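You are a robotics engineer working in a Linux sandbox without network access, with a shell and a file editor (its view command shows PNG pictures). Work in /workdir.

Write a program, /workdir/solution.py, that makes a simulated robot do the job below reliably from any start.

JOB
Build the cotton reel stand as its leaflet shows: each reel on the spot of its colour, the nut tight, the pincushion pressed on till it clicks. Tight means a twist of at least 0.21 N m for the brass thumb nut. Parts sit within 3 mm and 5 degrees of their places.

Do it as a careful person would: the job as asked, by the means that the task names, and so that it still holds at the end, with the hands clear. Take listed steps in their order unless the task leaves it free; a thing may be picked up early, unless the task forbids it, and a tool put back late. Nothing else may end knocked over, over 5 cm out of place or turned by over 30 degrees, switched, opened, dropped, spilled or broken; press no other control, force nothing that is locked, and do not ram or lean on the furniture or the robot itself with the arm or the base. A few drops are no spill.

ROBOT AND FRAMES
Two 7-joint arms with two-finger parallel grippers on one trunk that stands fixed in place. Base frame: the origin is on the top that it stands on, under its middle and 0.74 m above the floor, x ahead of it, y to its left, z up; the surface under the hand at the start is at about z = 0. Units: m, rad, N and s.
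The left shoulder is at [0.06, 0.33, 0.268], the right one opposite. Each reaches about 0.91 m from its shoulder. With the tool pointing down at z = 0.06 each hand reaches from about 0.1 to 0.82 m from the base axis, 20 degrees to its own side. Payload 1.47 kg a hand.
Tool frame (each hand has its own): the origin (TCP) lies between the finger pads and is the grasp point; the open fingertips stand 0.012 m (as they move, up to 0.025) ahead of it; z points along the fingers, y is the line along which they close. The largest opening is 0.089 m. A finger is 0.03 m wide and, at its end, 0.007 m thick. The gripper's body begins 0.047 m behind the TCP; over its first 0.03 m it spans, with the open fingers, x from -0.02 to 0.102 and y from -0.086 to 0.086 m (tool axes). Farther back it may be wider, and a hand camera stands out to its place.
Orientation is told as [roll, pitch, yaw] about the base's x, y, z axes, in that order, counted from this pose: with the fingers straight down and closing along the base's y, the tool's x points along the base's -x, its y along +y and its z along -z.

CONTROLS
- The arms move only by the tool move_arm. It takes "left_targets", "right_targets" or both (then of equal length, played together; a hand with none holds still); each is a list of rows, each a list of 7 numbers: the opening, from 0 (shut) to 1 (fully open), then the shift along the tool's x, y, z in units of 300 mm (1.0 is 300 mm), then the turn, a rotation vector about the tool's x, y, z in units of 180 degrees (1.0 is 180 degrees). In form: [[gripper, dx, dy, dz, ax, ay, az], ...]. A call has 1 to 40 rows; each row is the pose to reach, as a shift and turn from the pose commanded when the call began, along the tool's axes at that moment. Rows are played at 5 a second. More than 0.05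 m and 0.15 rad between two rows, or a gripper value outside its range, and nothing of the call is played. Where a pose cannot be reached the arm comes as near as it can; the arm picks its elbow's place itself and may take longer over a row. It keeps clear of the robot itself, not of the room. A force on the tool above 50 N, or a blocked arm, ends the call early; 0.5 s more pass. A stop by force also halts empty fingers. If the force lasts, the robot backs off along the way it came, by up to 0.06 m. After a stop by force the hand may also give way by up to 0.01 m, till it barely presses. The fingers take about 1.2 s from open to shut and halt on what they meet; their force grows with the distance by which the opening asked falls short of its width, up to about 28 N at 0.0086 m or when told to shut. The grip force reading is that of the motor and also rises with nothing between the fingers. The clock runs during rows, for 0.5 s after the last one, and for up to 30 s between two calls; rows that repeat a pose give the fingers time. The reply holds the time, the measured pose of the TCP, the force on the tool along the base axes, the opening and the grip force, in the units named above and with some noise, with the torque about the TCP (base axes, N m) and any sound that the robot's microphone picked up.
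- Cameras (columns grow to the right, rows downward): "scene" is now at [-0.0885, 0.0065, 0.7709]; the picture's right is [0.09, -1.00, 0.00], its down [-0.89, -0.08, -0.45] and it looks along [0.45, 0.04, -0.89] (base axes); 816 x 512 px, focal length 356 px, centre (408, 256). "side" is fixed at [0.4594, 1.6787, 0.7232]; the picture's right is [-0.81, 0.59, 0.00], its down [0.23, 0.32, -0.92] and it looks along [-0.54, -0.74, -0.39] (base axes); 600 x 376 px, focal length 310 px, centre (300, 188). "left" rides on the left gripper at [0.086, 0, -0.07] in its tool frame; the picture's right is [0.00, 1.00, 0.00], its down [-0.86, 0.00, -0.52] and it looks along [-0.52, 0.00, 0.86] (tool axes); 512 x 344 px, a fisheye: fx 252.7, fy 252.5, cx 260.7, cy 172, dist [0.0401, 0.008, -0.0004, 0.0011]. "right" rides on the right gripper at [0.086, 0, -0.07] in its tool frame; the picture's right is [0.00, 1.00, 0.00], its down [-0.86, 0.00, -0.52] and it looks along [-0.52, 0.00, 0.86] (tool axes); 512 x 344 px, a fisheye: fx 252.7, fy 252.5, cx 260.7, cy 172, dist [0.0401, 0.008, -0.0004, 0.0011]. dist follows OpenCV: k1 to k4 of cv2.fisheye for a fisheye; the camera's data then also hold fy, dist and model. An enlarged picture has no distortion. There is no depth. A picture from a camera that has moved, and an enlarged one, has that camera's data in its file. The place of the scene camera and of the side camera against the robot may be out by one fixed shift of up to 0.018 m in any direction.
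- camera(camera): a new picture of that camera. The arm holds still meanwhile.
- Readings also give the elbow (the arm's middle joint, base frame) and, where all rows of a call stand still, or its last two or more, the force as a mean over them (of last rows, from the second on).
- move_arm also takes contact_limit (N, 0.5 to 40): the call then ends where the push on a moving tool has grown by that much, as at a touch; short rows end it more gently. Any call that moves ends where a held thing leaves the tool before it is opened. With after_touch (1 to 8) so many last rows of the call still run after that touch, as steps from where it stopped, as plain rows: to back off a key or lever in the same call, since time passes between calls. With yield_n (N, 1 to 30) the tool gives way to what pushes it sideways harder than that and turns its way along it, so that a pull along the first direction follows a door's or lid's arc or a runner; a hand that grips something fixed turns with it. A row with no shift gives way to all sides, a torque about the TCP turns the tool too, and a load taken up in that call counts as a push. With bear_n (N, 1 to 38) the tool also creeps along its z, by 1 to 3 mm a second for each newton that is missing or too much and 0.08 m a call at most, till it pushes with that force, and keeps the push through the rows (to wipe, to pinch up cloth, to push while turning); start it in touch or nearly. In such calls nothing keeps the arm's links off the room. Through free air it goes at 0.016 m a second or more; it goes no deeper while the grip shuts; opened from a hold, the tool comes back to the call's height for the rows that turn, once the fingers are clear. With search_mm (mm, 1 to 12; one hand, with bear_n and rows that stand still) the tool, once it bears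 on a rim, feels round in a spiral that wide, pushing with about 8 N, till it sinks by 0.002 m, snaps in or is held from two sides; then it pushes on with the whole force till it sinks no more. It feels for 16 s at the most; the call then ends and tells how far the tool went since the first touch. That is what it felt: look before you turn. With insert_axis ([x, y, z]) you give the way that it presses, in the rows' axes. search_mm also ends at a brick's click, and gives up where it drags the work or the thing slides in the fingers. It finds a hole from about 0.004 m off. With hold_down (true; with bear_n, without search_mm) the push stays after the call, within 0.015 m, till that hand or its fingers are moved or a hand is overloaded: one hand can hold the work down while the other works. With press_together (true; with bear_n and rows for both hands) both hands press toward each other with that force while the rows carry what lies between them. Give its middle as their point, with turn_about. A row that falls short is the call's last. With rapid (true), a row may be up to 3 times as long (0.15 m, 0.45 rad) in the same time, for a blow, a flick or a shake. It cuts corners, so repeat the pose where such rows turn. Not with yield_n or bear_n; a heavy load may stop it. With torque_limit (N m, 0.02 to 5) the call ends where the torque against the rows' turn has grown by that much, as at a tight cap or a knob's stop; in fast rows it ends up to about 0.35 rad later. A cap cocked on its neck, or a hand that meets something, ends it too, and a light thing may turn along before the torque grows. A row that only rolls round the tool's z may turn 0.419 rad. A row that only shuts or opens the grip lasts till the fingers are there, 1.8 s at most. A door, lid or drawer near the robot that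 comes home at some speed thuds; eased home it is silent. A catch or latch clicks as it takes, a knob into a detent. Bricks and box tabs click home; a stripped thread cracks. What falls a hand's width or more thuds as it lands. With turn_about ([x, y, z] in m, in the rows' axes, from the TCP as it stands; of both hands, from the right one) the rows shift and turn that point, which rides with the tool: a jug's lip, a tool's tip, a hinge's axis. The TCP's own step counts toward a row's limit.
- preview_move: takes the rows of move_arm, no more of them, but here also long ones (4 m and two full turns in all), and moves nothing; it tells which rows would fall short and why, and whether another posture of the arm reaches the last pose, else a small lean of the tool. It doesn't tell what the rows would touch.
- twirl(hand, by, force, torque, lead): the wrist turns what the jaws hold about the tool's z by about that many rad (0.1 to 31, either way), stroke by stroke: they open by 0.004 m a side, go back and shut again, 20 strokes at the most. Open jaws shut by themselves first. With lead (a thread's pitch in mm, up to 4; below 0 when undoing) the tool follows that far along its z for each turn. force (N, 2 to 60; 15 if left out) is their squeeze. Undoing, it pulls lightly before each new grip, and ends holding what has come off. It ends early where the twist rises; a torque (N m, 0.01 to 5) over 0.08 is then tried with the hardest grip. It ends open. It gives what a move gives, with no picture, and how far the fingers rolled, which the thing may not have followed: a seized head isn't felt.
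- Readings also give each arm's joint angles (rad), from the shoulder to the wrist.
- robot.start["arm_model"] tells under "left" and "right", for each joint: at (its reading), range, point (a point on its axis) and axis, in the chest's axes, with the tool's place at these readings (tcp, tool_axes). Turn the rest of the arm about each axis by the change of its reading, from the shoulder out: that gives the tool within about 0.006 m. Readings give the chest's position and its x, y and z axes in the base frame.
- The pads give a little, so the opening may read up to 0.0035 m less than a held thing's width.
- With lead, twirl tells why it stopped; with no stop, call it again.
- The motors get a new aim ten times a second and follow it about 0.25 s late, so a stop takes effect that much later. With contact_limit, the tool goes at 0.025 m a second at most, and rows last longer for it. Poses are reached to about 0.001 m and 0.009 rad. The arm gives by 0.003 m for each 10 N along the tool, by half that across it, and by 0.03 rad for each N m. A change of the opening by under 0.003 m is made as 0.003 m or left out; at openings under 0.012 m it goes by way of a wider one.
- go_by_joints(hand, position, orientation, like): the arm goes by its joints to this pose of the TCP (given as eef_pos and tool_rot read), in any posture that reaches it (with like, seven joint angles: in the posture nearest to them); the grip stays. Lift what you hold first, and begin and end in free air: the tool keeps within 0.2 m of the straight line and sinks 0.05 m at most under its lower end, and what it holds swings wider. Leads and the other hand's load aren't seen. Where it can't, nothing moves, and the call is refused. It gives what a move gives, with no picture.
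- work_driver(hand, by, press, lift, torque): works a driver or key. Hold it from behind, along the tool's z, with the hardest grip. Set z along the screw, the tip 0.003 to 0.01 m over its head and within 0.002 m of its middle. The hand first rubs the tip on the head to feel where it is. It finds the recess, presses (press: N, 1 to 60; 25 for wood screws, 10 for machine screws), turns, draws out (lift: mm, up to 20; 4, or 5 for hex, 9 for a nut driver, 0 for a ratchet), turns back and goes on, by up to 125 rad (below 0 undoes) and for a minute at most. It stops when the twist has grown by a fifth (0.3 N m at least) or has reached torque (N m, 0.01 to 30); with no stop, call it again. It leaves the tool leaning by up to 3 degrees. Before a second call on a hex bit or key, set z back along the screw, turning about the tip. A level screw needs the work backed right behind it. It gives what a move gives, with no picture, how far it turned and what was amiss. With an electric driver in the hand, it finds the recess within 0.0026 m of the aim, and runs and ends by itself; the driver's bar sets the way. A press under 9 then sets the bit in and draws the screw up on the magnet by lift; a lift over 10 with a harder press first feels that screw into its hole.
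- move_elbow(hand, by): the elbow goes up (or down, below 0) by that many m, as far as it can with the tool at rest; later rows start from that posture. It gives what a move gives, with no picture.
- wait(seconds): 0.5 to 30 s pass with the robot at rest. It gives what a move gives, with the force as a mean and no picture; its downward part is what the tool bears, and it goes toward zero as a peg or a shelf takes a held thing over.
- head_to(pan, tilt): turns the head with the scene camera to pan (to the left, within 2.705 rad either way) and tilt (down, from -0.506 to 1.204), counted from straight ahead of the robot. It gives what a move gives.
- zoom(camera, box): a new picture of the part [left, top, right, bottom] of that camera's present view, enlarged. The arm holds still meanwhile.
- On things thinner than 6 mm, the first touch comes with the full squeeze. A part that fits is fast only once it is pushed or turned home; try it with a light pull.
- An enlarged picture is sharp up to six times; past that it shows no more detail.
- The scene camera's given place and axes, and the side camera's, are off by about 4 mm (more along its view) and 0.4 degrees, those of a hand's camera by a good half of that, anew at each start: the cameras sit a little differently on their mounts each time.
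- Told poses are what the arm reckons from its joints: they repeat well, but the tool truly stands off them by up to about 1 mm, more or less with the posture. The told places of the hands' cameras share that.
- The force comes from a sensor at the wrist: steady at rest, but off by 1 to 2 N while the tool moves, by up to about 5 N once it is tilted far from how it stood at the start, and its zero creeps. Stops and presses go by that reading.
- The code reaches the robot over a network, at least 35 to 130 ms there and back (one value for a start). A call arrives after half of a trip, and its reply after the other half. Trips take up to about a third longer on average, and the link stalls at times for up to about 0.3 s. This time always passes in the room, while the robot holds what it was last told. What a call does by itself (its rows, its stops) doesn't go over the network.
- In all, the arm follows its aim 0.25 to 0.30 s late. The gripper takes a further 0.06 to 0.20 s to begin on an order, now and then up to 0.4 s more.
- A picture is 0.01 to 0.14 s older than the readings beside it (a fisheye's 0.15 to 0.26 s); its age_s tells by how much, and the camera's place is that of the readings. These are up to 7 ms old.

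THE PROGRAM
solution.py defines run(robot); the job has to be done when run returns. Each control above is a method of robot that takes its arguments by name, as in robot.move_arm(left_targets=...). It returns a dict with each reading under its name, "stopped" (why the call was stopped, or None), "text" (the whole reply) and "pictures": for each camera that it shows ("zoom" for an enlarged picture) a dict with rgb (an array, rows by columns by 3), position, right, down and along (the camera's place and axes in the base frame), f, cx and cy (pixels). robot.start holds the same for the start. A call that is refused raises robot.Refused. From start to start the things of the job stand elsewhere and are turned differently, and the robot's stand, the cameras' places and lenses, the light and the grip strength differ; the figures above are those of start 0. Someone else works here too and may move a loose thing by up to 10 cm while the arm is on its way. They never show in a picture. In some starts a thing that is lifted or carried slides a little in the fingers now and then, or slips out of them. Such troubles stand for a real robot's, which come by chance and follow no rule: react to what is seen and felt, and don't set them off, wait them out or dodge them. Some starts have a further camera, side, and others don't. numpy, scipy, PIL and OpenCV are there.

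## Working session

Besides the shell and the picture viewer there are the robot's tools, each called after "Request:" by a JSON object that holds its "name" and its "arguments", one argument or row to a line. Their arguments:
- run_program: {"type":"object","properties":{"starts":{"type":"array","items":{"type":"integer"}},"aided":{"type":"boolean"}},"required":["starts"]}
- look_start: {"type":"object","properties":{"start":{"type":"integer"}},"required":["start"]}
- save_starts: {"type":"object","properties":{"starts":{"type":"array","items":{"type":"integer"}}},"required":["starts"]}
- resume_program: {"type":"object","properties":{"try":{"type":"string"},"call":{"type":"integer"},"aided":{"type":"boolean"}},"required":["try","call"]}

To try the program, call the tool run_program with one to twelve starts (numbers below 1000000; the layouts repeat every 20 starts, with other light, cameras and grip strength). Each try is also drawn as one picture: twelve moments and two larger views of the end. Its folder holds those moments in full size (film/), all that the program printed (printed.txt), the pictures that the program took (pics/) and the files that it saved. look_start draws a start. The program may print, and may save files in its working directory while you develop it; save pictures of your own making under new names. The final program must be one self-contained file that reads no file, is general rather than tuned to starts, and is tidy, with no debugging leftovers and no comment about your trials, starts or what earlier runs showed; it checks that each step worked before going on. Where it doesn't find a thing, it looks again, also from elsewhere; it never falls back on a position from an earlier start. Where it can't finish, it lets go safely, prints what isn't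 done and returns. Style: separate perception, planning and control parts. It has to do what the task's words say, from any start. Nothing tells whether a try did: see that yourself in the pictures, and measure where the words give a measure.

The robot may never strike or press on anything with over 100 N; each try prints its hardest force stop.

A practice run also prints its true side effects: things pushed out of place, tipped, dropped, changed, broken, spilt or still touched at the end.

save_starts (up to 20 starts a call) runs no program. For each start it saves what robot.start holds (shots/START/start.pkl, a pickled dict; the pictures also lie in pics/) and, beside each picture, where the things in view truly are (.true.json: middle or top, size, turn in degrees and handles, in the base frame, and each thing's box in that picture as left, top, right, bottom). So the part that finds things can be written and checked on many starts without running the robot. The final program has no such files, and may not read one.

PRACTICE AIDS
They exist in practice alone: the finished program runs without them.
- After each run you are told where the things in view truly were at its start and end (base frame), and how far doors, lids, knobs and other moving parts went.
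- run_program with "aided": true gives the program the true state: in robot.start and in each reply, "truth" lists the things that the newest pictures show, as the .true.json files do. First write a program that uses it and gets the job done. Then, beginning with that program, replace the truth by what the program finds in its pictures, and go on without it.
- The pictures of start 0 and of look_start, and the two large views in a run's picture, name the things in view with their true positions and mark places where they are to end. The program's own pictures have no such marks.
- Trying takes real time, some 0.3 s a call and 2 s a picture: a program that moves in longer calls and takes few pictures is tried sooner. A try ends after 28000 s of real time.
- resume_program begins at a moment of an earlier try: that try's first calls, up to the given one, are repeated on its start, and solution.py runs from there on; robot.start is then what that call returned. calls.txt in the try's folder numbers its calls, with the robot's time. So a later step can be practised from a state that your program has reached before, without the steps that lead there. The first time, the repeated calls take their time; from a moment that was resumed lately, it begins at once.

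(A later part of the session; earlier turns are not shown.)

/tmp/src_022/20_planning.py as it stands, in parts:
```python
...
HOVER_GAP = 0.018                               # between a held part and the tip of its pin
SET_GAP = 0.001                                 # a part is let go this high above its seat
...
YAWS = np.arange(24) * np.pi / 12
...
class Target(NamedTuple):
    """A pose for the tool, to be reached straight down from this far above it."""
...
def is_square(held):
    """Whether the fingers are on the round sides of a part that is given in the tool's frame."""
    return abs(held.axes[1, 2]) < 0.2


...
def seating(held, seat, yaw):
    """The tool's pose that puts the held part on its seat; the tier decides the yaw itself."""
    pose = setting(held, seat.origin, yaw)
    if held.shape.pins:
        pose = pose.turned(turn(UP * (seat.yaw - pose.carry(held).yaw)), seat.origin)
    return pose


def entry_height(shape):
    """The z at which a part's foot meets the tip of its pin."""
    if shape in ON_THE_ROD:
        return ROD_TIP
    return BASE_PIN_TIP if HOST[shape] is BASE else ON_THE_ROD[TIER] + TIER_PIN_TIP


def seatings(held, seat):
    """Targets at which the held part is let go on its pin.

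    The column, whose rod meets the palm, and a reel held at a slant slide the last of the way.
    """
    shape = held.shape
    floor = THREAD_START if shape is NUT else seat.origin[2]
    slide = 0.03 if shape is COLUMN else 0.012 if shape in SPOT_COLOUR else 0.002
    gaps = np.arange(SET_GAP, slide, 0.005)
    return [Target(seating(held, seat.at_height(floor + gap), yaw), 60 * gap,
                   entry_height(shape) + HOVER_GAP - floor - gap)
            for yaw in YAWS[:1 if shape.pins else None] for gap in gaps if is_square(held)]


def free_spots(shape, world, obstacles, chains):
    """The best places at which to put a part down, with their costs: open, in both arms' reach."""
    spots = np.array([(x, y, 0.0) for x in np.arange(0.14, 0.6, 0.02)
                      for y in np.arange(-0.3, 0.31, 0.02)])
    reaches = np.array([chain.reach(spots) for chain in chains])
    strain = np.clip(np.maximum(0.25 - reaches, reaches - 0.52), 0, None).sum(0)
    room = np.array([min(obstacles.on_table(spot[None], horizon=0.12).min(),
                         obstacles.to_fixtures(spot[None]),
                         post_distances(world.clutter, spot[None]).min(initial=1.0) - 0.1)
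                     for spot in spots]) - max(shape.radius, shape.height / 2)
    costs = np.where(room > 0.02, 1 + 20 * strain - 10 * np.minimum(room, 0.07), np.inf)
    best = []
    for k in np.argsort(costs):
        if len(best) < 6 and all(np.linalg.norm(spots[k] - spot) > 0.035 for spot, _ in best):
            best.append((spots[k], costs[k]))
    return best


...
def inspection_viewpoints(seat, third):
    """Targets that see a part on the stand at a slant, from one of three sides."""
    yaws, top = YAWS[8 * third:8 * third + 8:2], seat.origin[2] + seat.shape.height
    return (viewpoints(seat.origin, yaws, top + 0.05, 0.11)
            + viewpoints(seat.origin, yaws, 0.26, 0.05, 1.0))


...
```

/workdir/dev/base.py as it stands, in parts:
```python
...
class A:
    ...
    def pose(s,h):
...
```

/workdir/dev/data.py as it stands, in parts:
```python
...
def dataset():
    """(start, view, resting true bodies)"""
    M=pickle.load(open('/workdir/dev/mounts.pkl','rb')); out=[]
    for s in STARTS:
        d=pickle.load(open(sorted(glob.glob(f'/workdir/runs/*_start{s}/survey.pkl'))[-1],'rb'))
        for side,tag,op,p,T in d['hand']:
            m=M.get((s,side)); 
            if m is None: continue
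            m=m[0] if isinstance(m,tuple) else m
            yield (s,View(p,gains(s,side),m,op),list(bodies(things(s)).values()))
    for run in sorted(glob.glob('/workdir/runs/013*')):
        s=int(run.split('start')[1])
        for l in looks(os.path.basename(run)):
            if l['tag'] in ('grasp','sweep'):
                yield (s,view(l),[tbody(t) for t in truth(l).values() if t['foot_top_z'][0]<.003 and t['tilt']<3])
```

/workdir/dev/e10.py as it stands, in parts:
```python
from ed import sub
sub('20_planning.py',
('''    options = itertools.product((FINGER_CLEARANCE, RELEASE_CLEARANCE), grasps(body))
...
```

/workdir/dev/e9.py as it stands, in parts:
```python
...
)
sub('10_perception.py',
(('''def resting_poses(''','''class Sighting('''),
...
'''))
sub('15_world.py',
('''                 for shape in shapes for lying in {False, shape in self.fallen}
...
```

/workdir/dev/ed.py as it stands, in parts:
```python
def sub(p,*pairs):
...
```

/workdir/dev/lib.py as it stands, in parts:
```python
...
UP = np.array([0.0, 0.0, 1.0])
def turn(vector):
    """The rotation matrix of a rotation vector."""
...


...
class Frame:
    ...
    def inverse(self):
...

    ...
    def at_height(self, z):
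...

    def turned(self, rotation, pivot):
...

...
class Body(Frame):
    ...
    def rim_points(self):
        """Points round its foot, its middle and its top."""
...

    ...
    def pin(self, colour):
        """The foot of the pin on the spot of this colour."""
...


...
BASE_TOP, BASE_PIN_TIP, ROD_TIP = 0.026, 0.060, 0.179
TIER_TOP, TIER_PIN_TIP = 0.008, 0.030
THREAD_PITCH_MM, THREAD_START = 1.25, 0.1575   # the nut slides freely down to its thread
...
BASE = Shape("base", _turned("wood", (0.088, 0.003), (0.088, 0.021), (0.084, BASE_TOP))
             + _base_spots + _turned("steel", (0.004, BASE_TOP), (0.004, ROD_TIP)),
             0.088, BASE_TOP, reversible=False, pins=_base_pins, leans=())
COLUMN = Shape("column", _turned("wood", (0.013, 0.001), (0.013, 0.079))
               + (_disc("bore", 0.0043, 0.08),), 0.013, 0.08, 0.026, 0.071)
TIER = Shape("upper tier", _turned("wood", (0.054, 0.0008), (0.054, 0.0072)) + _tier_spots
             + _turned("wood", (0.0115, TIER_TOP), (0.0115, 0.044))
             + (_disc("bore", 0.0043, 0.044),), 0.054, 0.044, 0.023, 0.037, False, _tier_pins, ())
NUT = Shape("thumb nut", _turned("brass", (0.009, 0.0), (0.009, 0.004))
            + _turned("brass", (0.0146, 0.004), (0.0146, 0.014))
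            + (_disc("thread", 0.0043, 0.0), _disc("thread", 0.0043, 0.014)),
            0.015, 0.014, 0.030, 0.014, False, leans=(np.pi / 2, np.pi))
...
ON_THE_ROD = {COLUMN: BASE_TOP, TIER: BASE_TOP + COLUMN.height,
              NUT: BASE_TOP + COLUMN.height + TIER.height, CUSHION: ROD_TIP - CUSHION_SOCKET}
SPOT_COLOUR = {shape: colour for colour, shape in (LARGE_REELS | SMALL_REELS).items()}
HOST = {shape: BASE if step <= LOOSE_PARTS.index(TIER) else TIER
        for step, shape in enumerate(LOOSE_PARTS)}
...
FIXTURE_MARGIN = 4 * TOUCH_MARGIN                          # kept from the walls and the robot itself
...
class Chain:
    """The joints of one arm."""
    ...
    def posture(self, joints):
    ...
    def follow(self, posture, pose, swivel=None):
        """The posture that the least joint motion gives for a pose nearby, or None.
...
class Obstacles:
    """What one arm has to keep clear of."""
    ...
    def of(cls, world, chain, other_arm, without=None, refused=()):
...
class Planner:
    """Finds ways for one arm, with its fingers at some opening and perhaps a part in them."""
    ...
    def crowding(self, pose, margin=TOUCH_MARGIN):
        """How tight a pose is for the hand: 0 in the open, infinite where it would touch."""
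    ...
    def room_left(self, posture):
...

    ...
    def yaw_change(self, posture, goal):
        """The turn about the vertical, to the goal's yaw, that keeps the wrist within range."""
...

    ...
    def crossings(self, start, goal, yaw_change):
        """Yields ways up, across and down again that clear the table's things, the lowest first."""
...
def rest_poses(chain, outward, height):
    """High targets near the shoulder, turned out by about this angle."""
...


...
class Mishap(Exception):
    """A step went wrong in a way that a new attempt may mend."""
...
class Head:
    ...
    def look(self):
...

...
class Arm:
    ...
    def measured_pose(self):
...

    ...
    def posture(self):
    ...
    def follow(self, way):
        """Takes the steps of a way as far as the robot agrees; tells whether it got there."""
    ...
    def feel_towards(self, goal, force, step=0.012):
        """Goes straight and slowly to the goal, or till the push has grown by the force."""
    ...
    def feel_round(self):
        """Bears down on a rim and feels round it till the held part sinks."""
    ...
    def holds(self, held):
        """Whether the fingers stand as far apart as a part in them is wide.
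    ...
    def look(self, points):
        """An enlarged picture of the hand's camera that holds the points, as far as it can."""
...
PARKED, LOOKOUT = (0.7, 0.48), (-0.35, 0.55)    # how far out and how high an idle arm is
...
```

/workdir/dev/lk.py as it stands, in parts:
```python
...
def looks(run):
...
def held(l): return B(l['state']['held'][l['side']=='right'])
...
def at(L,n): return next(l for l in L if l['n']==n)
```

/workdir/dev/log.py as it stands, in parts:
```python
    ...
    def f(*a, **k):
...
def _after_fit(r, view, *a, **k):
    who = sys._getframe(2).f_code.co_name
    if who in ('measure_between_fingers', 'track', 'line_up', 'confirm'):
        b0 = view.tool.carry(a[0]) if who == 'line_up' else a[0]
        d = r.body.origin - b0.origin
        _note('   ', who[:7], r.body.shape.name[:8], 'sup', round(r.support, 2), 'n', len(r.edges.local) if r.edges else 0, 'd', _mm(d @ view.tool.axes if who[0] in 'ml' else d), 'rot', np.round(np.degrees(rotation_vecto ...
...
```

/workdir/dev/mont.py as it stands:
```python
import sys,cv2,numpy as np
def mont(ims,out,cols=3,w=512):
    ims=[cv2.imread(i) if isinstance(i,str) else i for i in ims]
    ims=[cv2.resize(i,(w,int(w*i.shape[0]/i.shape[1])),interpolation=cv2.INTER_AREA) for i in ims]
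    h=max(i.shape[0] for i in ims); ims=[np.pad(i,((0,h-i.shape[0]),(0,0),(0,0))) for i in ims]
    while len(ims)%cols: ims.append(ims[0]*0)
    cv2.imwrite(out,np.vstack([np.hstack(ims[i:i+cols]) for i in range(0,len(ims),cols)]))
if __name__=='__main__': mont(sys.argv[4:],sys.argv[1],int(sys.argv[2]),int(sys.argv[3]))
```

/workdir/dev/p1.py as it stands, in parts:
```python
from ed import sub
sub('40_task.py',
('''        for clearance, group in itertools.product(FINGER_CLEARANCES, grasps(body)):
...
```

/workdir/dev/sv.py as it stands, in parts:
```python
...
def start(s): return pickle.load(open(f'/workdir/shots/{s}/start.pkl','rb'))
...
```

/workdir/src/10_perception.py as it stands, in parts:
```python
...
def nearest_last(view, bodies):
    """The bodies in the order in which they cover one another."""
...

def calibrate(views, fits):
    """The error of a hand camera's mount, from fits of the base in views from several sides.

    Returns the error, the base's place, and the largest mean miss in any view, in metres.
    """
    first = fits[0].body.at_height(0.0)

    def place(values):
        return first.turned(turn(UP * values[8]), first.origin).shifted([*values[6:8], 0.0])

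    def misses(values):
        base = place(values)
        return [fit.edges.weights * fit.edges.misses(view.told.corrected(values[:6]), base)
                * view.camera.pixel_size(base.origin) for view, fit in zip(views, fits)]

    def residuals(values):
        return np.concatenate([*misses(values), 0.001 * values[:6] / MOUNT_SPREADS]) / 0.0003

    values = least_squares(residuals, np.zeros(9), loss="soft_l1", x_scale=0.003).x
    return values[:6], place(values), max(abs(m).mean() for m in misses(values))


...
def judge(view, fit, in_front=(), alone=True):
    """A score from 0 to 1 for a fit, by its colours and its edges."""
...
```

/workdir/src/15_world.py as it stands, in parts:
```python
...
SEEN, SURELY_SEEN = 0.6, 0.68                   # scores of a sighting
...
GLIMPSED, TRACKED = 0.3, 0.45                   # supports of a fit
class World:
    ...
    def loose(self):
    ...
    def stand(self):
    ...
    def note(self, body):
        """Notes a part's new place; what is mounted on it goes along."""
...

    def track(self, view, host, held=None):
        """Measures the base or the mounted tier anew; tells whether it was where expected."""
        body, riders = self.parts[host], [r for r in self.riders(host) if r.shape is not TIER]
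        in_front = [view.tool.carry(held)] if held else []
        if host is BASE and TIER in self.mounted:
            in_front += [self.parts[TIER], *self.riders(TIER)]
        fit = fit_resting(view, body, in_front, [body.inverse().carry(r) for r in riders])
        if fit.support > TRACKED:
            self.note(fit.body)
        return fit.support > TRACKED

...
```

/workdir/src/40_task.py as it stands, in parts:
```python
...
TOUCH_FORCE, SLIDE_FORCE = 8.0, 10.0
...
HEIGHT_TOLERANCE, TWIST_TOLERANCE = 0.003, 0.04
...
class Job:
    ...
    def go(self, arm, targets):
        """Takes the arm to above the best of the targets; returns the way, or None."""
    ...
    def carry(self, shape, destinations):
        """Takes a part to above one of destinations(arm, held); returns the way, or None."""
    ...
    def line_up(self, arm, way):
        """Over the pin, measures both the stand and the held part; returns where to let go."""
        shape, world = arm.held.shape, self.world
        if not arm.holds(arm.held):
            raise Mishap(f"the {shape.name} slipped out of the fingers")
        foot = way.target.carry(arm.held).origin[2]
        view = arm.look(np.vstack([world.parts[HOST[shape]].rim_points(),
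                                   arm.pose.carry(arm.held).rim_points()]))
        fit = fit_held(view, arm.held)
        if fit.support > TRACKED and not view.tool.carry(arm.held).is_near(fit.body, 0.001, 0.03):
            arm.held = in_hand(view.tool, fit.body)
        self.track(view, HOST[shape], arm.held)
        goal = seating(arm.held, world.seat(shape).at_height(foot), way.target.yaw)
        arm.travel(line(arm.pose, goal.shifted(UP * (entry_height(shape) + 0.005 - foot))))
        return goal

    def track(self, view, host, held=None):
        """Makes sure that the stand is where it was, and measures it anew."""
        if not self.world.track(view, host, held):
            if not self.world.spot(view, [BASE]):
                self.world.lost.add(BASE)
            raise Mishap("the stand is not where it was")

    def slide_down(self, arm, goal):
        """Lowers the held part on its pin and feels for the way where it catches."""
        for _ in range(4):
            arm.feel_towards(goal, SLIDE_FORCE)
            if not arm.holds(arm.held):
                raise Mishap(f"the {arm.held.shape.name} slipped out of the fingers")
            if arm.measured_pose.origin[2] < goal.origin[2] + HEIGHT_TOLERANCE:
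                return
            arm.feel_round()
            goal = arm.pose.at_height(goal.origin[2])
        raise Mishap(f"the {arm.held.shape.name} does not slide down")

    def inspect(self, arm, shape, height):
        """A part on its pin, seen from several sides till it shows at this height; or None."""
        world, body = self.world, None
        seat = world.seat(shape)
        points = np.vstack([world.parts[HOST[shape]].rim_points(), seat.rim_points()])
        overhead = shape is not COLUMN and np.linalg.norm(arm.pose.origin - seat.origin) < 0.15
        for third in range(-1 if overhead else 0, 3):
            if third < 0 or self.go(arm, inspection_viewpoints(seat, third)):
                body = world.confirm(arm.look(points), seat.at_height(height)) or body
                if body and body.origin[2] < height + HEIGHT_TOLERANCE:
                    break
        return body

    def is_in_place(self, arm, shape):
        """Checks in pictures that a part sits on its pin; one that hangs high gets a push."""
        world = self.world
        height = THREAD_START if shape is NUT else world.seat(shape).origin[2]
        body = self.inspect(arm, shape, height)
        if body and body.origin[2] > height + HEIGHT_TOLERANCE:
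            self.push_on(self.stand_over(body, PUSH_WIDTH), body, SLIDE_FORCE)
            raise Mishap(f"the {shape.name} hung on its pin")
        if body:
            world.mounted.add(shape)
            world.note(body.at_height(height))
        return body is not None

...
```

View /tmp/m.png

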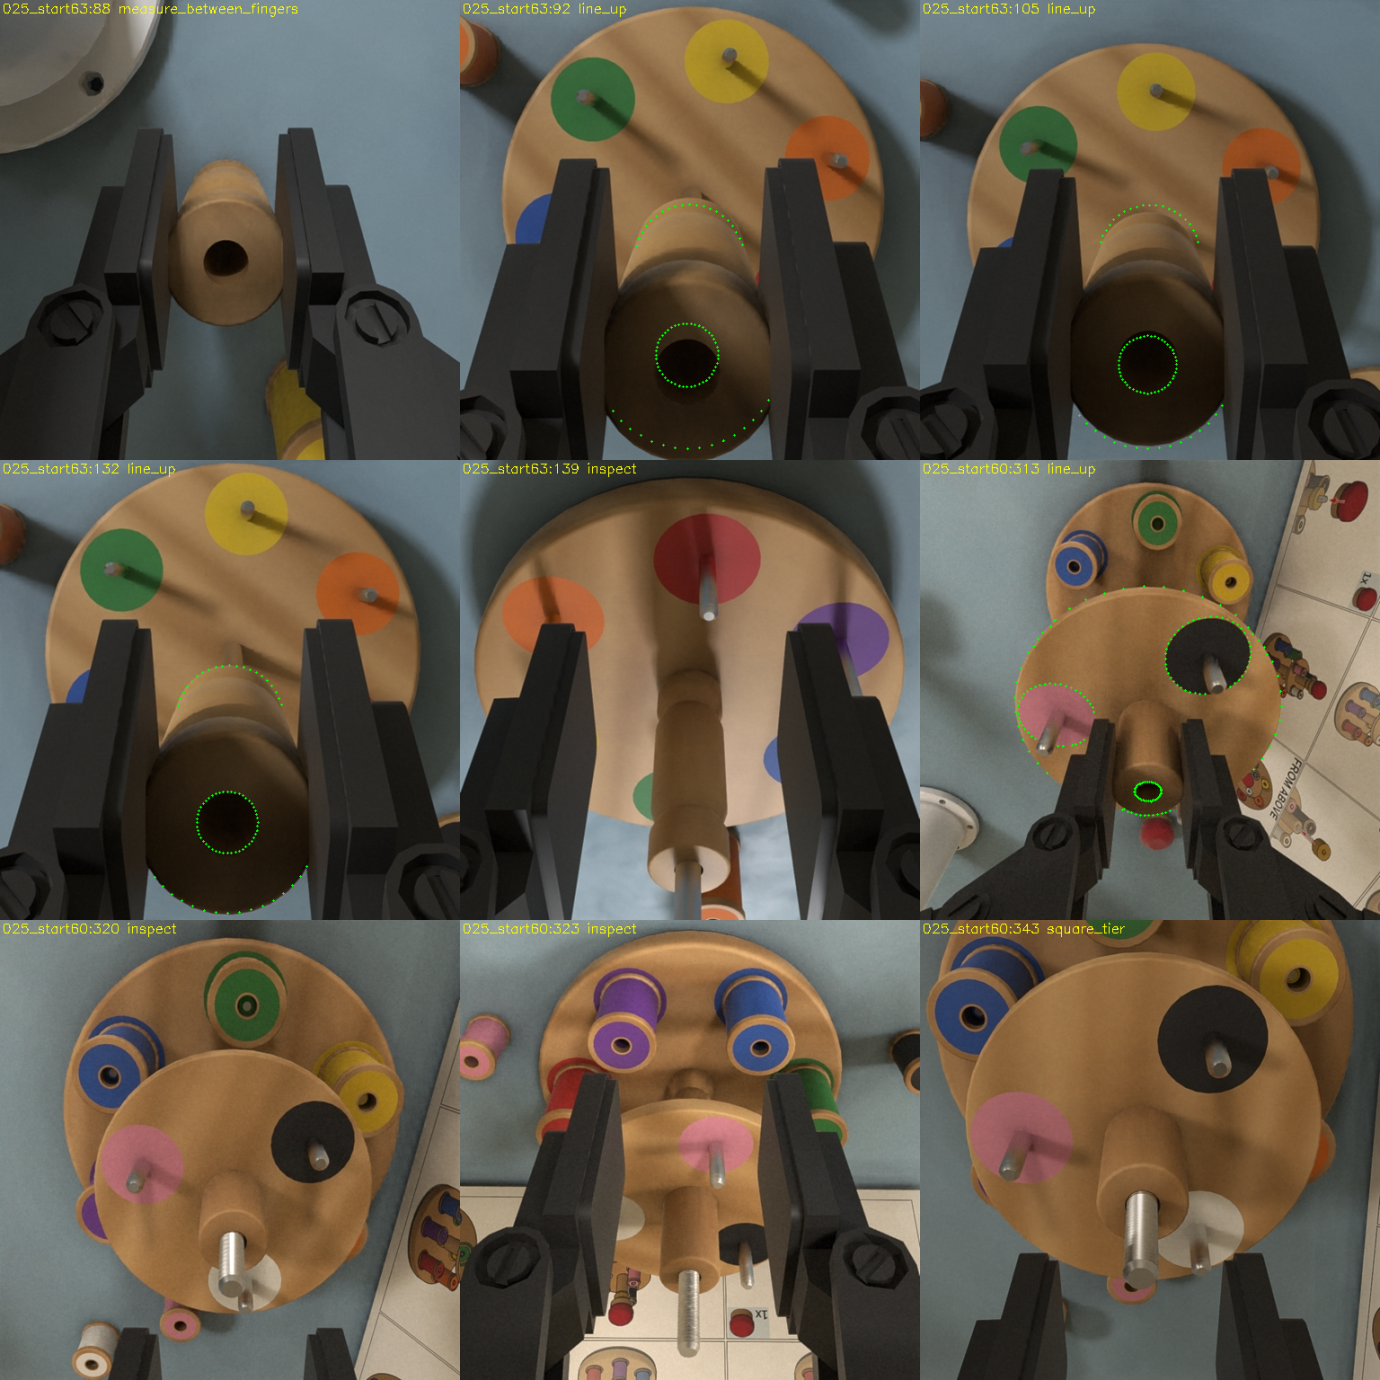

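```bash
cd /workdir/dev && cat > /tmp/e.py <<'E'
import sys; sys.path.insert(0,'/workdir/dev')
from ed import sub
sub('20_planning.py',
(('def seatings(held, seat):','def free_spots('),
'''def landing_height(shape):
    """The z down to which a part's foot slides on its pin."""
    if shape in ON_THE_ROD:
        return THREAD_START if shape is NUT else ON_THE_ROD[shape]
    return BASE_TOP if HOST[shape] is BASE else ON_THE_ROD[TIER] + TIER_TOP


def seatings(held, seat):
    """Targets at which the held part is let go on its pin.

    The column, whose rod meets the palm, and a reel held at a slant slide the last of the way.
    """
    shape, floor = held.shape, landing_height(held.shape)
    slide = 0.03 if shape is COLUMN else 0.012 if shape in SPOT_COLOUR else 0.002
    gaps = np.arange(SET_GAP, slide, 0.005)
    return [Target(seating(held, seat.at_height(floor + gap), yaw), 60 * gap,
                   entry_height(shape) + HOVER_GAP - floor - gap)
            for yaw in YAWS[:1 if shape.pins else None] for gap in gaps if is_square(held)]


'''))
sub('10_perception.py',
('''def calibrate(views, fits):''','''def fit_any_twist(fit, body):
    """The best of fit(body); the tier is tried turned further and further till it fits well."""
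    best = fit(body)
    for twist in np.outer(np.arange(0.15, np.pi, 0.15), (1, -1)).flat:
        if body.shape is not TIER or best.support > 0.6:
            break
        best = max(best, fit(body.turned(turn(UP * twist), body.origin)), key=lambda f: f.support)
    return best


def calibrate(views, fits):'''))
sub('15_world.py',
(('    def track(self, view, host, held=None):',None),
'''    def track(self, view, host, cover=None):
        """Measures the base or the mounted tier anew; tells whether it was where expected.

        The cover is a part that hides some of it.
        """
        body, in_front = self.parts[host], [cover] if cover else []
        riders = [body.inverse().carry(r) for r in self.riders(host) if r.shape is not TIER]
        if host is BASE and TIER in self.mounted:
            in_front += [self.parts[TIER], *self.riders(TIER)]
        fit = fit_any_twist(partial(fit_resting, view, in_front=in_front, riders=riders), body)
        if fit.support > TRACKED:
            self.note(fit.body)
        return fit.support > TRACKED

    def confirm(self, view, shape, height):
        """A part as the picture shows it on its pin, at about this height; or None."""
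        seat = self.seat(shape).at_height(height)
        order = nearest_last(view, [seat] + [b for b in self.stand() if b.shape is not shape])
        in_front = order[[body.shape for body in order].index(shape) + 1:]
        fit = fit_any_twist(partial(fit_on_pin, view, in_front=in_front), seat)
        return fit.body if judge(view, fit, in_front, alone=False).score > SEEN else None
'''))
sub('40_task.py',
('''        self.track(view, HOST[shape], arm.held)
''','''        self.track(view, HOST[shape], view.tool.carry(arm.held))
'''),
('''    def track(self, view, host, held=None):''','''    def track(self, view, host, cover=None):'''),
('''        if not self.world.track(view, host, held):''','''        if not self.world.track(view, host, cover):'''),
(('    def slide_down(self, arm, goal):','    def is_in_place(self'),
'''    def slide_down(self, arm, goal):
        """Lowers the held part on its pin and feels for the way where it catches.

        A part that wedges well down its pin is left to slide the rest once it is let go.
        """
        shape = arm.held.shape
        threaded = min(entry_height(shape) - 0.015, landing_height(shape) + 0.035)
        low_enough = max(threaded, goal.carry(arm.held).origin[2] + HEIGHT_TOLERANCE)
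        for _ in range(4):
            arm.feel_towards(goal, SLIDE_FORCE)
            if not arm.holds(arm.held):
                raise Mishap(f"the {shape.name} slipped out of the fingers")
            if arm.measured_pose.carry(arm.held).origin[2] < low_enough:
                return
            arm.feel_round()
            goal = arm.pose.at_height(goal.origin[2])
        raise Mishap(f"the {shape.name} does not slide down")

    def inspect(self, arm, shape, height):
        """A part on its pin, seen from several sides till it shows at this height; or None."""
        world, body = self.world, None
        seat = world.seat(shape)
        points = np.vstack([world.parts[HOST[shape]].rim_points(), seat.rim_points()])
        overhead = shape is not COLUMN and np.linalg.norm(arm.pose.origin - seat.origin) < 0.15
        for third in range(-1 if overhead else 0, 3):
            if third < 0 or self.go(arm, inspection_viewpoints(seat, third)):
                view = arm.look(points)
                seen = world.confirm(view, shape, height)
                if not seen and world.track(view, HOST[shape], world.seat(shape)):
                    seen = world.confirm(view, shape, height)
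                body = seen or body
                if body and body.origin[2] < height + HEIGHT_TOLERANCE:
                    break
        return body

'''),
('''        height = THREAD_START if shape is NUT else world.seat(shape).origin[2]
''','''        height = landing_height(shape)
'''))
E
python3 /tmp/e.py; cd ..; sed -i 's/who = sys._getframe(2).f_code.co_name$/who = sys._getframe(2).f_code.co_name\n    if who == "fit_any_twist": who = sys._getframe(3).f_code.co_name/' dev/log.py; ./build.sh dev/log.py; cd dev; cat > t_smoke.py <<'E'
from lk import *
import time
L=looks('025_start60')
for n in (320,323):
    l=at(L,n); W=world(l); t=time.time(); b=W.confirm(view(l),TIER,landing_height(TIER)); print(n,b and np.degrees(b.yaw),time.time()-t)
    for tw in (1.0,2.5):
        W.parts[BASE]=W.parts[BASE].turned(turn(UP*tw),W.parts[BASE].origin); t=time.time()
        b=W.confirm(view(l),TIER,landing_height(TIER)); print(' ',tw,b and np.degrees(b.yaw),time.time()-t)
for l in L:
    if l['n']>340 and l['tag'] in('line_up','inspect','stand_over','square_tier'):
        W=world(l); v=view(l); h=held(l); y=W.parts[TIER].yaw; out=[]
        sh=W.loose()[0] if W.loose() else None
        cover=v.tool.carry(h) if h else W.seat(sh) if l['tag']=='inspect' and sh else None
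        for tw in (0,0.35):
            W=world(l); W.note(W.parts[TIER].turned(turn(UP*tw),W.parts[TIER].origin))
            if cover is not None and not h: cover=W.seat(sh)
            t=time.time(); ok=W.track(v,TIER,cover); out.append((ok,round(np.degrees(W.parts[TIER].yaw-y),1),round(time.time()-t,1)))
        print(l['n'],l['tag'],out)
E
python3 t_smoke.py
```

```text
2397 solution.py
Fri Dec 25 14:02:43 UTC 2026
320 -106.74592960392832 0.17272424697875977
  1.0 -106.74510211765529 0.4617438316345215
  2.5 -106.74257516226743 0.6952862739562988
323 -106.75424256545459 0.1358013153076172
  1.0 -106.74097960225993 0.3976285457611084
  2.5 -106.77357586912754 0.6759083271026611
343 square_tier [(True, np.float64(-7.8), 0.1), (True, np.float64(-7.8), 0.1)]
354 stand_over [(True, np.float64(-0.0), 0.1), (True, np.float64(-0.0), 0.1)]
361 square_tier [(True, np.float64(0.7), 0.1), (True, np.float64(0.7), 0.1)]
381 line_up [(True, np.float64(-0.1), 0.0), (True, np.float64(0.0), 0.1)]
386 inspect [(True, np.float64(0.3), 0.1), (True, np.float64(0.3), 0.1)]
408 line_up [(True, np.float64(0.4), 0.0), (True, np.float64(0.4), 0.1)]
413 inspect [(True, np.float64(-0.0), 0.1), (True, np.float64(0.0), 0.1)]
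437 line_up [(True, np.float64(-0.4), 0.1), (True, np.float64(-0.4), 0.2)]
442 inspect [(True, np.float64(-1.2), 0.1), (True, np.float64(-1.3), 0.2)]
464 line_up [(True, np.float64(-0.9), 0.1), (True, np.float64(-0.9), 0.3)]
469 inspect [(True, np.float64(-0.1), 0.1), (True, np.float64(-0.1), 0.3)]
481 stand_over [(True, np.float64(0.0), 0.1), (True, np.float64(0.0), 0.3)]
490 inspect [(True, np.float64(0.2), 0.1), (True, np.float64(0.2), 0.2)]
512 line_up [(True, np.float64(-0.0), 0.1), (True, np.float64(-0.0), 0.2)]
517 inspect [(True, np.float64(-0.0), 0.1), (True, np.float64(-0.0), 0.2)]
530 stand_over [(True, np.float64(0.2), 0.1), (True, np.float64(0.2), 0.3)]
```

Request:
{"name": "run_program", "arguments": {
  "starts": [65,66,67,68,69]
}}

```text
start 65: the program ran to its end; ended at 841 s after 484 calls; force stops 0; side effects: none; picture: runs/026_start65/film.png
truly, at the start (base frame, m): reel stand base middle [0.276, 0.058, 0.09], turned 74.0 degrees; red cotton reel middle [0.164, 0.265, 0.023], turned -7.0 degrees; orange cotton reel middle [0.465, 0.032, 0.023], turned -122.0 degrees; yellow cotton reel middle [0.401, 0.216, 0.023], turned -78.0 degrees; green cotton reel middle [0.461, 0.122, 0.023], turned -76.0 degrees; blue cotton reel middle [0.412, 0.364, 0.023], turned -122.0 degrees; purple cotton reel middle [0.458, 0.197, 0.023], turned -30.0 degrees; small white cotton reel middle [0.261, -0.144, 0.016], turned -107.0 degrees; small black cotton reel middle [0.117, 0.042, 0.016], turned 80.0 degrees; small pink cotton reel middle [0.179, -0.214, 0.016], turned 102.0 degrees; turned column middle [0.234, 0.358, 0.04], turned 28.0 degrees; upper tier middle [0.466, -0.214, 0.022], turned -169.0 degrees; brass thumb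 nut middle [0.456, -0.1, 0.007], turned -174.0 degrees; pincushion middle [0.324, -0.284, 0.019], turned -137.0 degrees; reel stand leaflet middle [0.628, 0.091, 0.133], turned -88.0 degrees
truly, at the end (base frame, m): reel stand base middle [0.276, 0.058, 0.09], turned 74.0 degrees; red cotton reel middle [0.294, 0.12, 0.049], turned 97.0 degrees; orange cotton reel middle [0.232, 0.104, 0.049], turned -45.0 degrees; yellow cotton reel middle [0.214, 0.042, 0.049], turned -4.0 degrees; green cotton reel middle [0.259, -0.004, 0.049], turned 168.0 degrees; blue cotton reel middle [0.321, 0.012, 0.049], turned -44.0 degrees; purple cotton reel middle [0.338, 0.073, 0.049], turned -19.0 degrees; small white cotton reel middle [0.267, 0.094, 0.13], turned 122.0 degrees; small black cotton reel middle [0.25, 0.032, 0.13], turned -23.0 degrees; small pink cotton reel middle [0.312, 0.047, 0.13], turned -154.0 degrees; turned column middle [0.276, 0.059, 0.066], turned 21.0 degrees; upper tier middle [0.276, 0.058, 0.128], turned 74.0 degrees; brass thumb nut middle [0.276, 0.058, 0.157], turned -168.0 degrees; pincushion middle [0.276, 0.058, 0.188], turned -80.0 degrees; red peg middle [0.401, 0.58, 0.065], turned 90.0 degrees
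The stand is built.

start 66: the program ran to its end; ended at 366 s after 237 calls; force stops 0; side effects: none; picture: runs/026_start66/film.png
truly, at the start (base frame, m): reel stand base middle [0.193, 0.007, 0.09], turned -35.0 degrees; red cotton reel middle [0.246, 0.361, 0.023], turned 172.0 degrees; orange cotton reel middle [0.361, 0.364, 0.023], turned -83.0 degrees; yellow cotton reel middle [0.413, 0.179, 0.023], turned 22.0 degrees; green cotton reel middle [0.301, 0.213, 0.023], turned -66.0 degrees; blue cotton reel middle [0.393, 0.309, 0.023], turned -80.0 degrees; purple cotton reel middle [0.237, 0.236, 0.023], turned -153.0 degrees; small white cotton reel middle [0.396, -0.348, 0.016], turned -97.0 degrees; small black cotton reel middle [0.348, 0.082, 0.016], turned 111.0 degrees; small pink cotton reel middle [0.434, -0.412, 0.016], turned 64.0 degrees; turned column middle [0.483, 0.093, 0.04], turned -119.0 degrees; upper tier middle [0.444, -0.142, 0.022], turned 11.0 degrees; brass thumb nut middle [0.433, 0.033, 0.007], turned 99.0 degrees; pincushion middle [0.231, -0.255, 0.019], turned 137.0 degrees; reel stand leaflet middle [0.629, 0.186, 0.133], turned -91.0 degrees; red peg middle [0.401, 0.58, 0.065], turned 90.0 degrees
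truly, at the end (base frame, m): reel stand base middle [0.193, 0.007, 0.09], turned -35.0 degrees; red cotton reel middle [0.246, -0.03, 0.049], turned 125.0 degrees; orange cotton reel middle [0.252, 0.034, 0.049], turned -111.0 degrees; yellow cotton reel middle [0.199, 0.071, 0.049], turned 38.0 degrees; green cotton reel middle [0.141, 0.044, 0.049], turned -23.0 degrees; blue cotton reel middle [0.135, -0.02, 0.049], turned -92.0 degrees; purple cotton reel middle [0.237, 0.236, 0.023], turned -153.0 degrees; small white cotton reel middle [0.396, -0.348, 0.016], turned -97.0 degrees; small black cotton reel middle [0.348, 0.082, 0.016], turned 111.0 degrees; small pink cotton reel middle [0.434, -0.412, 0.016], turned 64.0 degrees; turned column middle [0.193, 0.007, 0.066], turned -118.0 degrees; upper tier middle [0.444, -0.142, 0.022], turned 11.0 degrees; brass thumb nut middle [0.433, 0.033, 0.007], turned 99.0 degrees; pincushion middle [0.231, -0.255, 0.019], turned 137.0 degrees
Trying again: the left arm has no way to its rest.
While withdrawing: the left arm has no way to its rest.
Trying again: the left arm has no way to its rest.
While withdrawing: the left arm has no way to its rest.
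Trying again: the left arm has no way to its rest.
While withdrawing: the left arm has no way to its rest.
Trying again: the left arm has no way to its rest.
While withdrawing: the left arm has no way to its rest.
Trying again: the left arm has no way to its rest.
While withdrawing: the left arm has no way to its rest.
Trying again: the left arm has no way to its rest.
While withdrawing: the left arm has no way to its rest.
Trying again: the left arm has no way to its rest.
While withdrawing: the left arm has no way to its rest.
While withdrawing: the left arm has no way to its rest.
Stopped because 7 attempts at one step failed. Not done: the purple reel is not in its place; the upper tier is not in its place; the small white reel is not in its place; the small black reel is not in its place; the small pink reel is not in its place; the thumb nut is not in its place; the pincushion is not in its place; the nut is not tight; the pincushion is not pressed on.

start 67: the program ran to its end; ended at 855 s after 477 calls; force stops 0; side effects: none; picture: runs/026_start67/film.png
truly, at the start (base frame, m): reel stand base middle [0.356, 0.057, 0.09], turned -103.0 degrees; red cotton reel middle [0.097, 0.064, 0.023], turned 115.0 degrees; orange cotton reel middle [0.415, 0.239, 0.023], turned -166.0 degrees; yellow cotton reel middle [0.298, 0.243, 0.023], turned -108.0 degrees; green cotton reel middle [0.268, -0.087, 0.023], turned 82.0 degrees; blue cotton reel middle [0.213, 0.124, 0.023], turned -171.0 degrees; purple cotton reel middle [0.494, 0.29, 0.023], turned -47.0 degrees; small white cotton reel middle [0.13, -0.178, 0.016], turned 76.0 degrees; small black cotton reel middle [0.276, -0.193, 0.016], turned -176.0 degrees; small pink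 cotton reel middle [0.291, -0.31, 0.016], turned -61.0 degrees; turned column middle [0.368, 0.323, 0.04], turned 41.0 degrees; upper tier middle [0.381, -0.178, 0.022], turned 168.0 degrees; brass thumb nut middle [0.353, -0.28, 0.007], turned -72.0 degrees; pincushion middle [0.437, -0.292, 0.019], turned -89.0 degrees; reel stand leaflet middle [0.578, 0.026, 0.133], turned -91.0 degrees; red peg middle [0.408, 0.53, 0.065], turned 90.0 degrees
truly, at the end (base frame, m): reel stand base middle [0.356, 0.057, 0.09], turned -103.0 degrees; red cotton reel middle [0.342, -0.005, 0.049], turned 67.0 degrees; orange cotton reel middle [0.404, 0.014, 0.049], turned 119.0 degrees; yellow cotton reel middle [0.417, 0.077, 0.049], turned -157.0 degrees; green cotton reel middle [0.369, 0.12, 0.049], turned 95.0 degrees; blue cotton reel middle [0.308, 0.101, 0.049], turned -82.0 degrees; purple cotton reel middle [0.295, 0.038, 0.049], turned -113.0 degrees; small white cotton reel middle [0.367, 0.02, 0.13], turned 40.0 degrees; small black cotton reel middle [0.381, 0.084, 0.13], turned 159.0 degrees; small pink cotton reel middle [0.319, 0.063, 0.13], turned -173.0 degrees; turned column middle [0.356, 0.057, 0.066], turned 37.0 degrees; upper tier middle [0.355, 0.057, 0.128], turned -102.0 degrees; brass thumb nut middle [0.356, 0.057, 0.157], turned -86.0 degrees; pincushion middle [0.356, 0.057, 0.188], turned -90.0 degrees; red peg middle [0.351, 0.53, 0.065], turned 90.0 degrees; red peg middle [0.351, 0.59, 0.065], turned 90.0 degrees
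The stand is built.

start 68: the program ran to its end; ended at 870 s after 484 calls; force stops 0; side effects: none; picture: runs/026_start68/film.png
truly, at the start (base frame, m): reel stand base middle [0.337, -0.02, 0.09], turned -179.0 degrees; red cotton reel middle [0.403, 0.383, 0.023], turned -39.0 degrees; orange cotton reel middle [0.29, 0.15, 0.023], turned 62.0 degrees; yellow cotton reel middle [0.281, 0.352, 0.023], turned -84.0 degrees; green cotton reel middle [0.415, 0.112, 0.023], turned -40.0 degrees; blue cotton reel middle [0.194, -0.204, 0.023], turned 117.0 degrees; purple cotton reel middle [0.476, 0.085, 0.023], turned 12.0 degrees; small white cotton reel middle [0.258, -0.148, 0.016], turned -171.0 degrees; small black cotton reel middle [0.404, -0.317, 0.016], turned 61.0 degrees; small pink cotton reel middle [0.202, 0.071, 0.016], turned 138.0 degrees; turned column middle [0.483, 0.239, 0.04], turned -70.0 degrees; upper tier middle [0.422, -0.195, 0.022], turned 9.0 degrees; brass thumb nut middle [0.411, -0.374, 0.007], turned 75.0 degrees; pincushion middle [0.125, -0.122, 0.019], turned -167.0 degrees; reel stand leaflet middle [0.627, -0.04, 0.133], turned -90.0 degrees; red peg middle [0.401, 0.48, 0.065], turned 90.0 degrees
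truly, at the end (base frame, m): reel stand base middle [0.402, -0.04, 0.09], turned -177.0 degrees; red cotton reel middle [0.338, -0.043, 0.049], turned 82.0 degrees; orange cotton reel middle [0.373, -0.098, 0.049], turned 64.0 degrees; yellow cotton reel middle [0.438, -0.093, 0.049], turned -22.0 degrees; green cotton reel middle [0.467, -0.037, 0.049], turned -127.0 degrees; blue cotton reel middle [0.431, 0.017, 0.049], turned -143.0 degrees; purple cotton reel middle [0.368, 0.014, 0.049], turned 75.0 degrees; small white cotton reel middle [0.371, -0.062, 0.13], turned 132.0 degrees; small black cotton reel middle [0.435, -0.057, 0.13], turned 132.0 degrees; small pink cotton reel middle [0.399, -0.004, 0.13], turned 139.0 degrees; turned column middle [0.402, -0.04, 0.066], turned -66.0 degrees; upper tier middle [0.402, -0.04, 0.128], turned -176.0 degrees; brass thumb nut middle [0.402, -0.04, 0.157], turned 46.0 degrees; pincushion middle [0.402, -0.04, 0.188], turned -168.0 degrees; red peg middle [0.401, 0.48, 0.065], turned 90.0 degrees; red peg middle [0.401, 0.54, 0.065], turned 90.0 degrees
Trying again: the left hand's views of the base disagree.
The stand is built.

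start 69: the program ran to its end; ended at 877 s after 494 calls; force stops 0; side effects: none; picture: runs/026_start69/film.png
truly, at the start (base frame, m): reel stand base middle [0.378, 0.06, 0.09], turned -90.0 degrees; red cotton reel middle [0.198, 0.093, 0.023], turned 114.0 degrees; orange cotton reel middle [0.358, 0.359, 0.023], turned -58.0 degrees; yellow cotton reel middle [0.201, 0.185, 0.023], turned -41.0 degrees; green cotton reel middle [0.456, 0.385, 0.023], turned 149.0 degrees; blue cotton reel middle [0.471, -0.096, 0.023], turned -12.0 degrees; purple cotton reel middle [0.246, 0.017, 0.023], turned -81.0 degrees; small white cotton reel middle [0.491, -0.215, 0.016], turned 133.0 degrees; small black cotton reel middle [0.168, -0.039, 0.016], turned 113.0 degrees; small pink cotton reel middle [0.254, -0.235, 0.016], turned 64.0 degrees; turned column middle [0.457, 0.253, 0.04], turned 127.0 degrees; upper tier middle [0.336, -0.116, 0.022], turned 91.0 degrees; brass thumb nut middle [0.231, -0.065, 0.007], turned -116.0 degrees; pincushion middle [0.522, -0.305, 0.019], turned -95.0 degrees; reel stand leaflet middle [0.627, 0.06, 0.133], turned -90.0 degrees
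truly, at the end (base frame, m): reel stand base middle [0.378, 0.06, 0.09], turned -90.0 degrees; red cotton reel middle [0.378, -0.004, 0.049], turned 142.0 degrees; orange cotton reel middle [0.434, 0.027, 0.049], turned -150.0 degrees; yellow cotton reel middle [0.433, 0.092, 0.049], turned 35.0 degrees; green cotton reel middle [0.378, 0.123, 0.049], turned -179.0 degrees; blue cotton reel middle [0.322, 0.091, 0.049], turned -68.0 degrees; purple cotton reel middle [0.322, 0.028, 0.049], turned -68.0 degrees; small white cotton reel middle [0.396, 0.028, 0.13], turned 163.0 degrees; small black cotton reel middle [0.396, 0.092, 0.13], turned 142.0 degrees; small pink cotton reel middle [0.34, 0.059, 0.13], turned -68.0 degrees; turned column middle [0.378, 0.06, 0.066], turned 113.0 degrees; upper tier middle [0.378, 0.06, 0.128], turned -90.0 degrees; brass thumb nut middle [0.378, 0.06, 0.157], turned -139.0 degrees; pincushion middle [0.378, 0.06, 0.188], turned -94.0 degrees; red peg middle [0.401, 0.58, 0.065], turned 90.0 degrees
Trying again: the green reel is not between the fingers.
Trying again: things round the green reel have moved.
The stand is built.
```

```bash
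cd /workdir; tail -32 runs/026_start66/trace.txt | head -16 | cut -c1-200; cd dev; cat > t_q.py <<'E'
from lk import *
l=looks('026_start66')[-1]; W=world(l); st=start(6); v=view(l)
print(l['n'],l['tag'],v.tool.origin,v.tool.yaw,l['state']['joints'],l['opening'])
ch=[Chain(st['arm_model'][s],st['chest position']) for s in('left','right')]
P=[c.posture(j) for c,j in zip(ch,l['state']['joints'])]
print(P[0].tool.origin,P[0].tool.axes[:,2])
ob=Obstacles.of(W,ch[0],P[1]); pl=Planner(ch[0],ob,l['opening'])
print('room',pl.room_left(P[0]))
for t in rest_poses(ch[0],*PARKED)[:24]:
    yc,roll=pl.yaw_change(P[0],t.pose); res=[]
    for poses in itertools.islice(pl.crossings(P[0].tool,t.pose,yc),2):
        p=P[0]; why='ok'; least=min(FIXTURE_MARGIN,pl.room_left(p)-.002)
        for k,pose in enumerate(poses):
            q=ch[0].follow(p,pose)
            if q is None: why=f'ik {k}/{len(poses)} {p.joints}'; break
            if pl.room_left(q)<least: why=f'room {k}/{len(poses)} {pl.room_left(q):.3f} {pose.origin}'; break
            p=q
        res.append(why)
    print(round(t.pose.yaw,2),round(yc,2),round(roll,2),pl.crowding(t.pose),res)
E
python3 t_q.py
```

```text
[206  299.9]     confirm green re sup 0.78 n 281 d [-0.6, -0.1, -0.1] rot [0.0, 0.0, 0.0]
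[206  299.9]     judge 0.76
[212  309.4] == mount blue reel
[215  330.8] grasp left tilt -0.6 yaw 135 [ 0.3936  0.3089 -0.    ]
[219  335.6]     measure blue ree sup 0.92 n 244 d [-0.3, 0.4, -0.2] rot [0.0, 0.0, 0.0]
[221  337.2]     measure blue ree sup 0.86 n 212 d [-0.4, 0.1, -0.3] rot [0.0, 0.0, 0.0]
[231  352.0]     line_up blue ree sup 0.88 n 231 d [-0.2, 0.1, 0.2] rot [-0.0, -0.0, -0.0]
[231  352.0]     track base sup 0.86 n 918 d [0.1, -0.4, 0.0] rot [0.0, 0.0, 0.1]
[236  359.6]     confirm blue ree sup 0.9 n 265 d [0.7, -0.6, -0.3] rot [0.0, 0.0, 0.0]
[236  359.6]     judge 0.96
[236  359.6] !! MISHAP the left arm has no way to its rest
[237  365.9] !! MISHAP the left arm has no way to its rest
[237  365.9] == mount blue reel
[237  365.9] !! MISHAP the left arm has no way to its rest
[237  365.9] !! MISHAP the left arm has no way to its rest
[237  365.9] == mount blue reel
236 inspect [ 0.1361 -0.0214  0.1566] 2.092754558717447 [array([ 0.056, -0.794,  0.995,  2.695, -1.859, -0.637,  2.203]), array([-0.253, -0.525, -0.028,  1.744, -0.012,  1.922, -1.854])] 0.04
[ 0.1357 -0.021   0.1564] [ 0.2812 -0.4903 -0.8249]
room 0.013256827591314482
-0.0 -2.09 -2.13 0.0 ['ik 14/22 [-0.1731 -0.2687  0.3182  1.9747 -2.8448 -1.5617  0.986 ]', 'ik 14/22 [-0.1513 -0.2633  0.3022  1.9405 -2.8495 -1.589   1.0019]']
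0.52 -1.57 -1.61 0.0 ['ik 14/21 [-0.2712 -0.2603  0.3375  1.9249 -2.8399 -1.5542  1.1664]', 'ik 14/21 [-0.2507 -0.2538  0.3229  1.8919 -2.8449 -1.5794  1.1817]']
1.05 -1.04 -1.09 0.0 ['ik 16/22 [-0.4039 -0.232   0.3189  1.824  -2.8875 -1.5928  1.2807]', 'ik 15/22 [-0.3615 -0.2501  0.3705  1.854  -2.8327 -1.5545  1.4187]']
1.57 -0.52 -0.56 0.0 ['ik 16/22 [-0.5038 -0.2307  0.3931  1.779  -2.8643 -1.5678  1.6159]', 'ik 17/23 [-0.4928 -0.2225  0.3869  1.7488 -2.8686 -1.589   1.6275]']
2.09 0.0 -0.04 0.0 ['ik 18/23 [-0.6791 -0.2021  0.4236  1.6848 -2.9137 -1.6014  1.8437]', 'ik 18/24 [-0.6383 -0.2238  0.469   1.7163 -2.8716 -1.5634  1.9237]']
2.62 0.53 0.49 0.0 ['ik 17/22 [-0.8336 -0.2264  0.554   1.6892 -2.8949 -1.5524  2.2008]', 'ik 18/23 [-0.8202 -0.2162  0.5478  1.6619 -2.9021 -1.5701  2.2131]']
3.14 1.05 1.01 0.0 ['ik 18/22 [-1.0625 -0.2121  0.6467  1.6141 -2.9387 -1.5945  2.5156]', 'ik 18/22 [-1.0379 -0.2106  0.6479  1.6051 -2.9367 -1.5952  2.5307]']
-2.62 1.57 1.53 0.0 ['ik 16/20 [-1.2651 -0.2834  0.7949  1.6451 -2.8958 -1.5607  2.8323]', 'ik 17/21 [-1.2488 -0.2683  0.7917  1.6193 -2.9089 -1.5754  2.8496]']
-2.09 2.1 2.06 0.0 ['room 7/22 0.009 [0.2923 0.0832 0.2919]', 'room 8/23 0.010 [0.2923 0.0832 0.3103]']
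-1.57 2.62 2.58 0.0 ['room 6/23 0.007 [0.2678 0.061  0.2769]', 'room 7/24 0.007 [0.2678 0.061  0.2969]']
-1.05 3.14 3.1 0.0 ['room 6/26 0.009 [0.2591 0.0566 0.2708]', 'room 7/27 0.008 [0.2591 0.0566 0.2915]']
-0.52 -2.62 -2.66 0.0 ['ik 14/23 [-0.0888 -0.2756  0.3043  2.0186 -2.8577 -1.5696  0.8241]', 'ik 14/23 [-0.0653 -0.2712  0.2866  1.9835 -2.8621 -1.599   0.8404]']
-0.0 -2.09 -1.93 0.0 ['ik 14/21 [-0.1473 -0.2625  0.3377  1.9354 -2.8609 -1.586   0.9732]', 'ik 13/20 [-0.1217 -0.2659  0.3518  1.9266 -2.8337 -1.5861  1.0607]']
0.52 -1.57 -1.41 0.0 ['ik 14/20 [-0.2509 -0.2517  0.361   1.8793 -2.8581 -1.5823  1.1643]', 'ik 14/20 [-0.2318 -0.2446  0.3477  1.8483 -2.8629 -1.6053  1.1782]']
1.05 -1.04 -0.89 0.0 ['ik 15/21 [-0.3668 -0.2495  0.4168  1.8407 -2.843  -1.559   1.4244]', 'ik 15/21 [-0.3486 -0.2414  0.4047  1.8103 -2.8487 -1.5805  1.4386]']
1.57 -0.52 -0.36 0.0 ['ik 16/21 [-0.4983 -0.2195  0.4383  1.7292 -2.8824 -1.5979  1.6556]', 'ik 16/22 [-0.4641 -0.2438  0.4879  1.7634 -2.8313 -1.5569  1.7595]']
2.09 0.0 0.16 0.0 ['ik 17/22 [-0.6543 -0.224   0.5318  1.6975 -2.8826 -1.5761  1.973 ]', 'ik 17/22 [-0.6357 -0.2243  0.5394  1.6875 -2.8747 -1.5778  2.0013]']
2.62 0.53 0.69 0.0 ['ik 17/21 [-0.853  -0.2162  0.6235  1.635  -2.9135 -1.5954  2.2815]', 'ik 17/22 [-0.8072 -0.2493  0.6549  1.6773 -2.8679 -1.5488  2.3227]']
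3.14 1.05 1.21 0.0 ['ik 16/20 [-1.0505 -0.2674  0.7609  1.6471 -2.8853 -1.5665  2.6128]', 'ik 17/21 [-1.0369 -0.254   0.7583  1.6215 -2.8964 -1.5815  2.6283]']
-2.62 1.57 1.73 0.0 ['ik 15/19 [-1.2537 -0.3543  0.8657  1.6691 -2.8342 -1.5576  2.8907]', 'ik 16/20 [-1.2431 -0.3378  0.8678  1.6419 -2.8482 -1.5721  2.909 ]']
-2.09 2.1 2.26 0.0 ['room 7/21 0.004 [0.2879 0.0834 0.2955]', 'room 8/22 0.005 [0.2879 0.0834 0.3135]']
-1.57 2.62 2.78 0.0 ['room 6/23 0.008 [0.2593 0.0569 0.2769]', 'room 7/24 0.008 [0.2593 0.0569 0.2969]']
-1.05 -3.14 -2.98 0.0 ['ik 15/25 [-0.0138 -0.2766  0.3095  2.0436 -2.9134 -1.5821  0.5703]', 'ik 15/26 [ 0.016  -0.2879  0.3513  2.0561 -2.8393 -1.5637  0.7643]']
-0.52 -2.62 -2.46 0.0 ['ik 14/22 [-0.0883 -0.268   0.3117  1.9928 -2.9011 -1.5869  0.7099]', 'ik 14/23 [-0.0564 -0.2821  0.3612  2.0148 -2.826  -1.5576  0.9063]']
```

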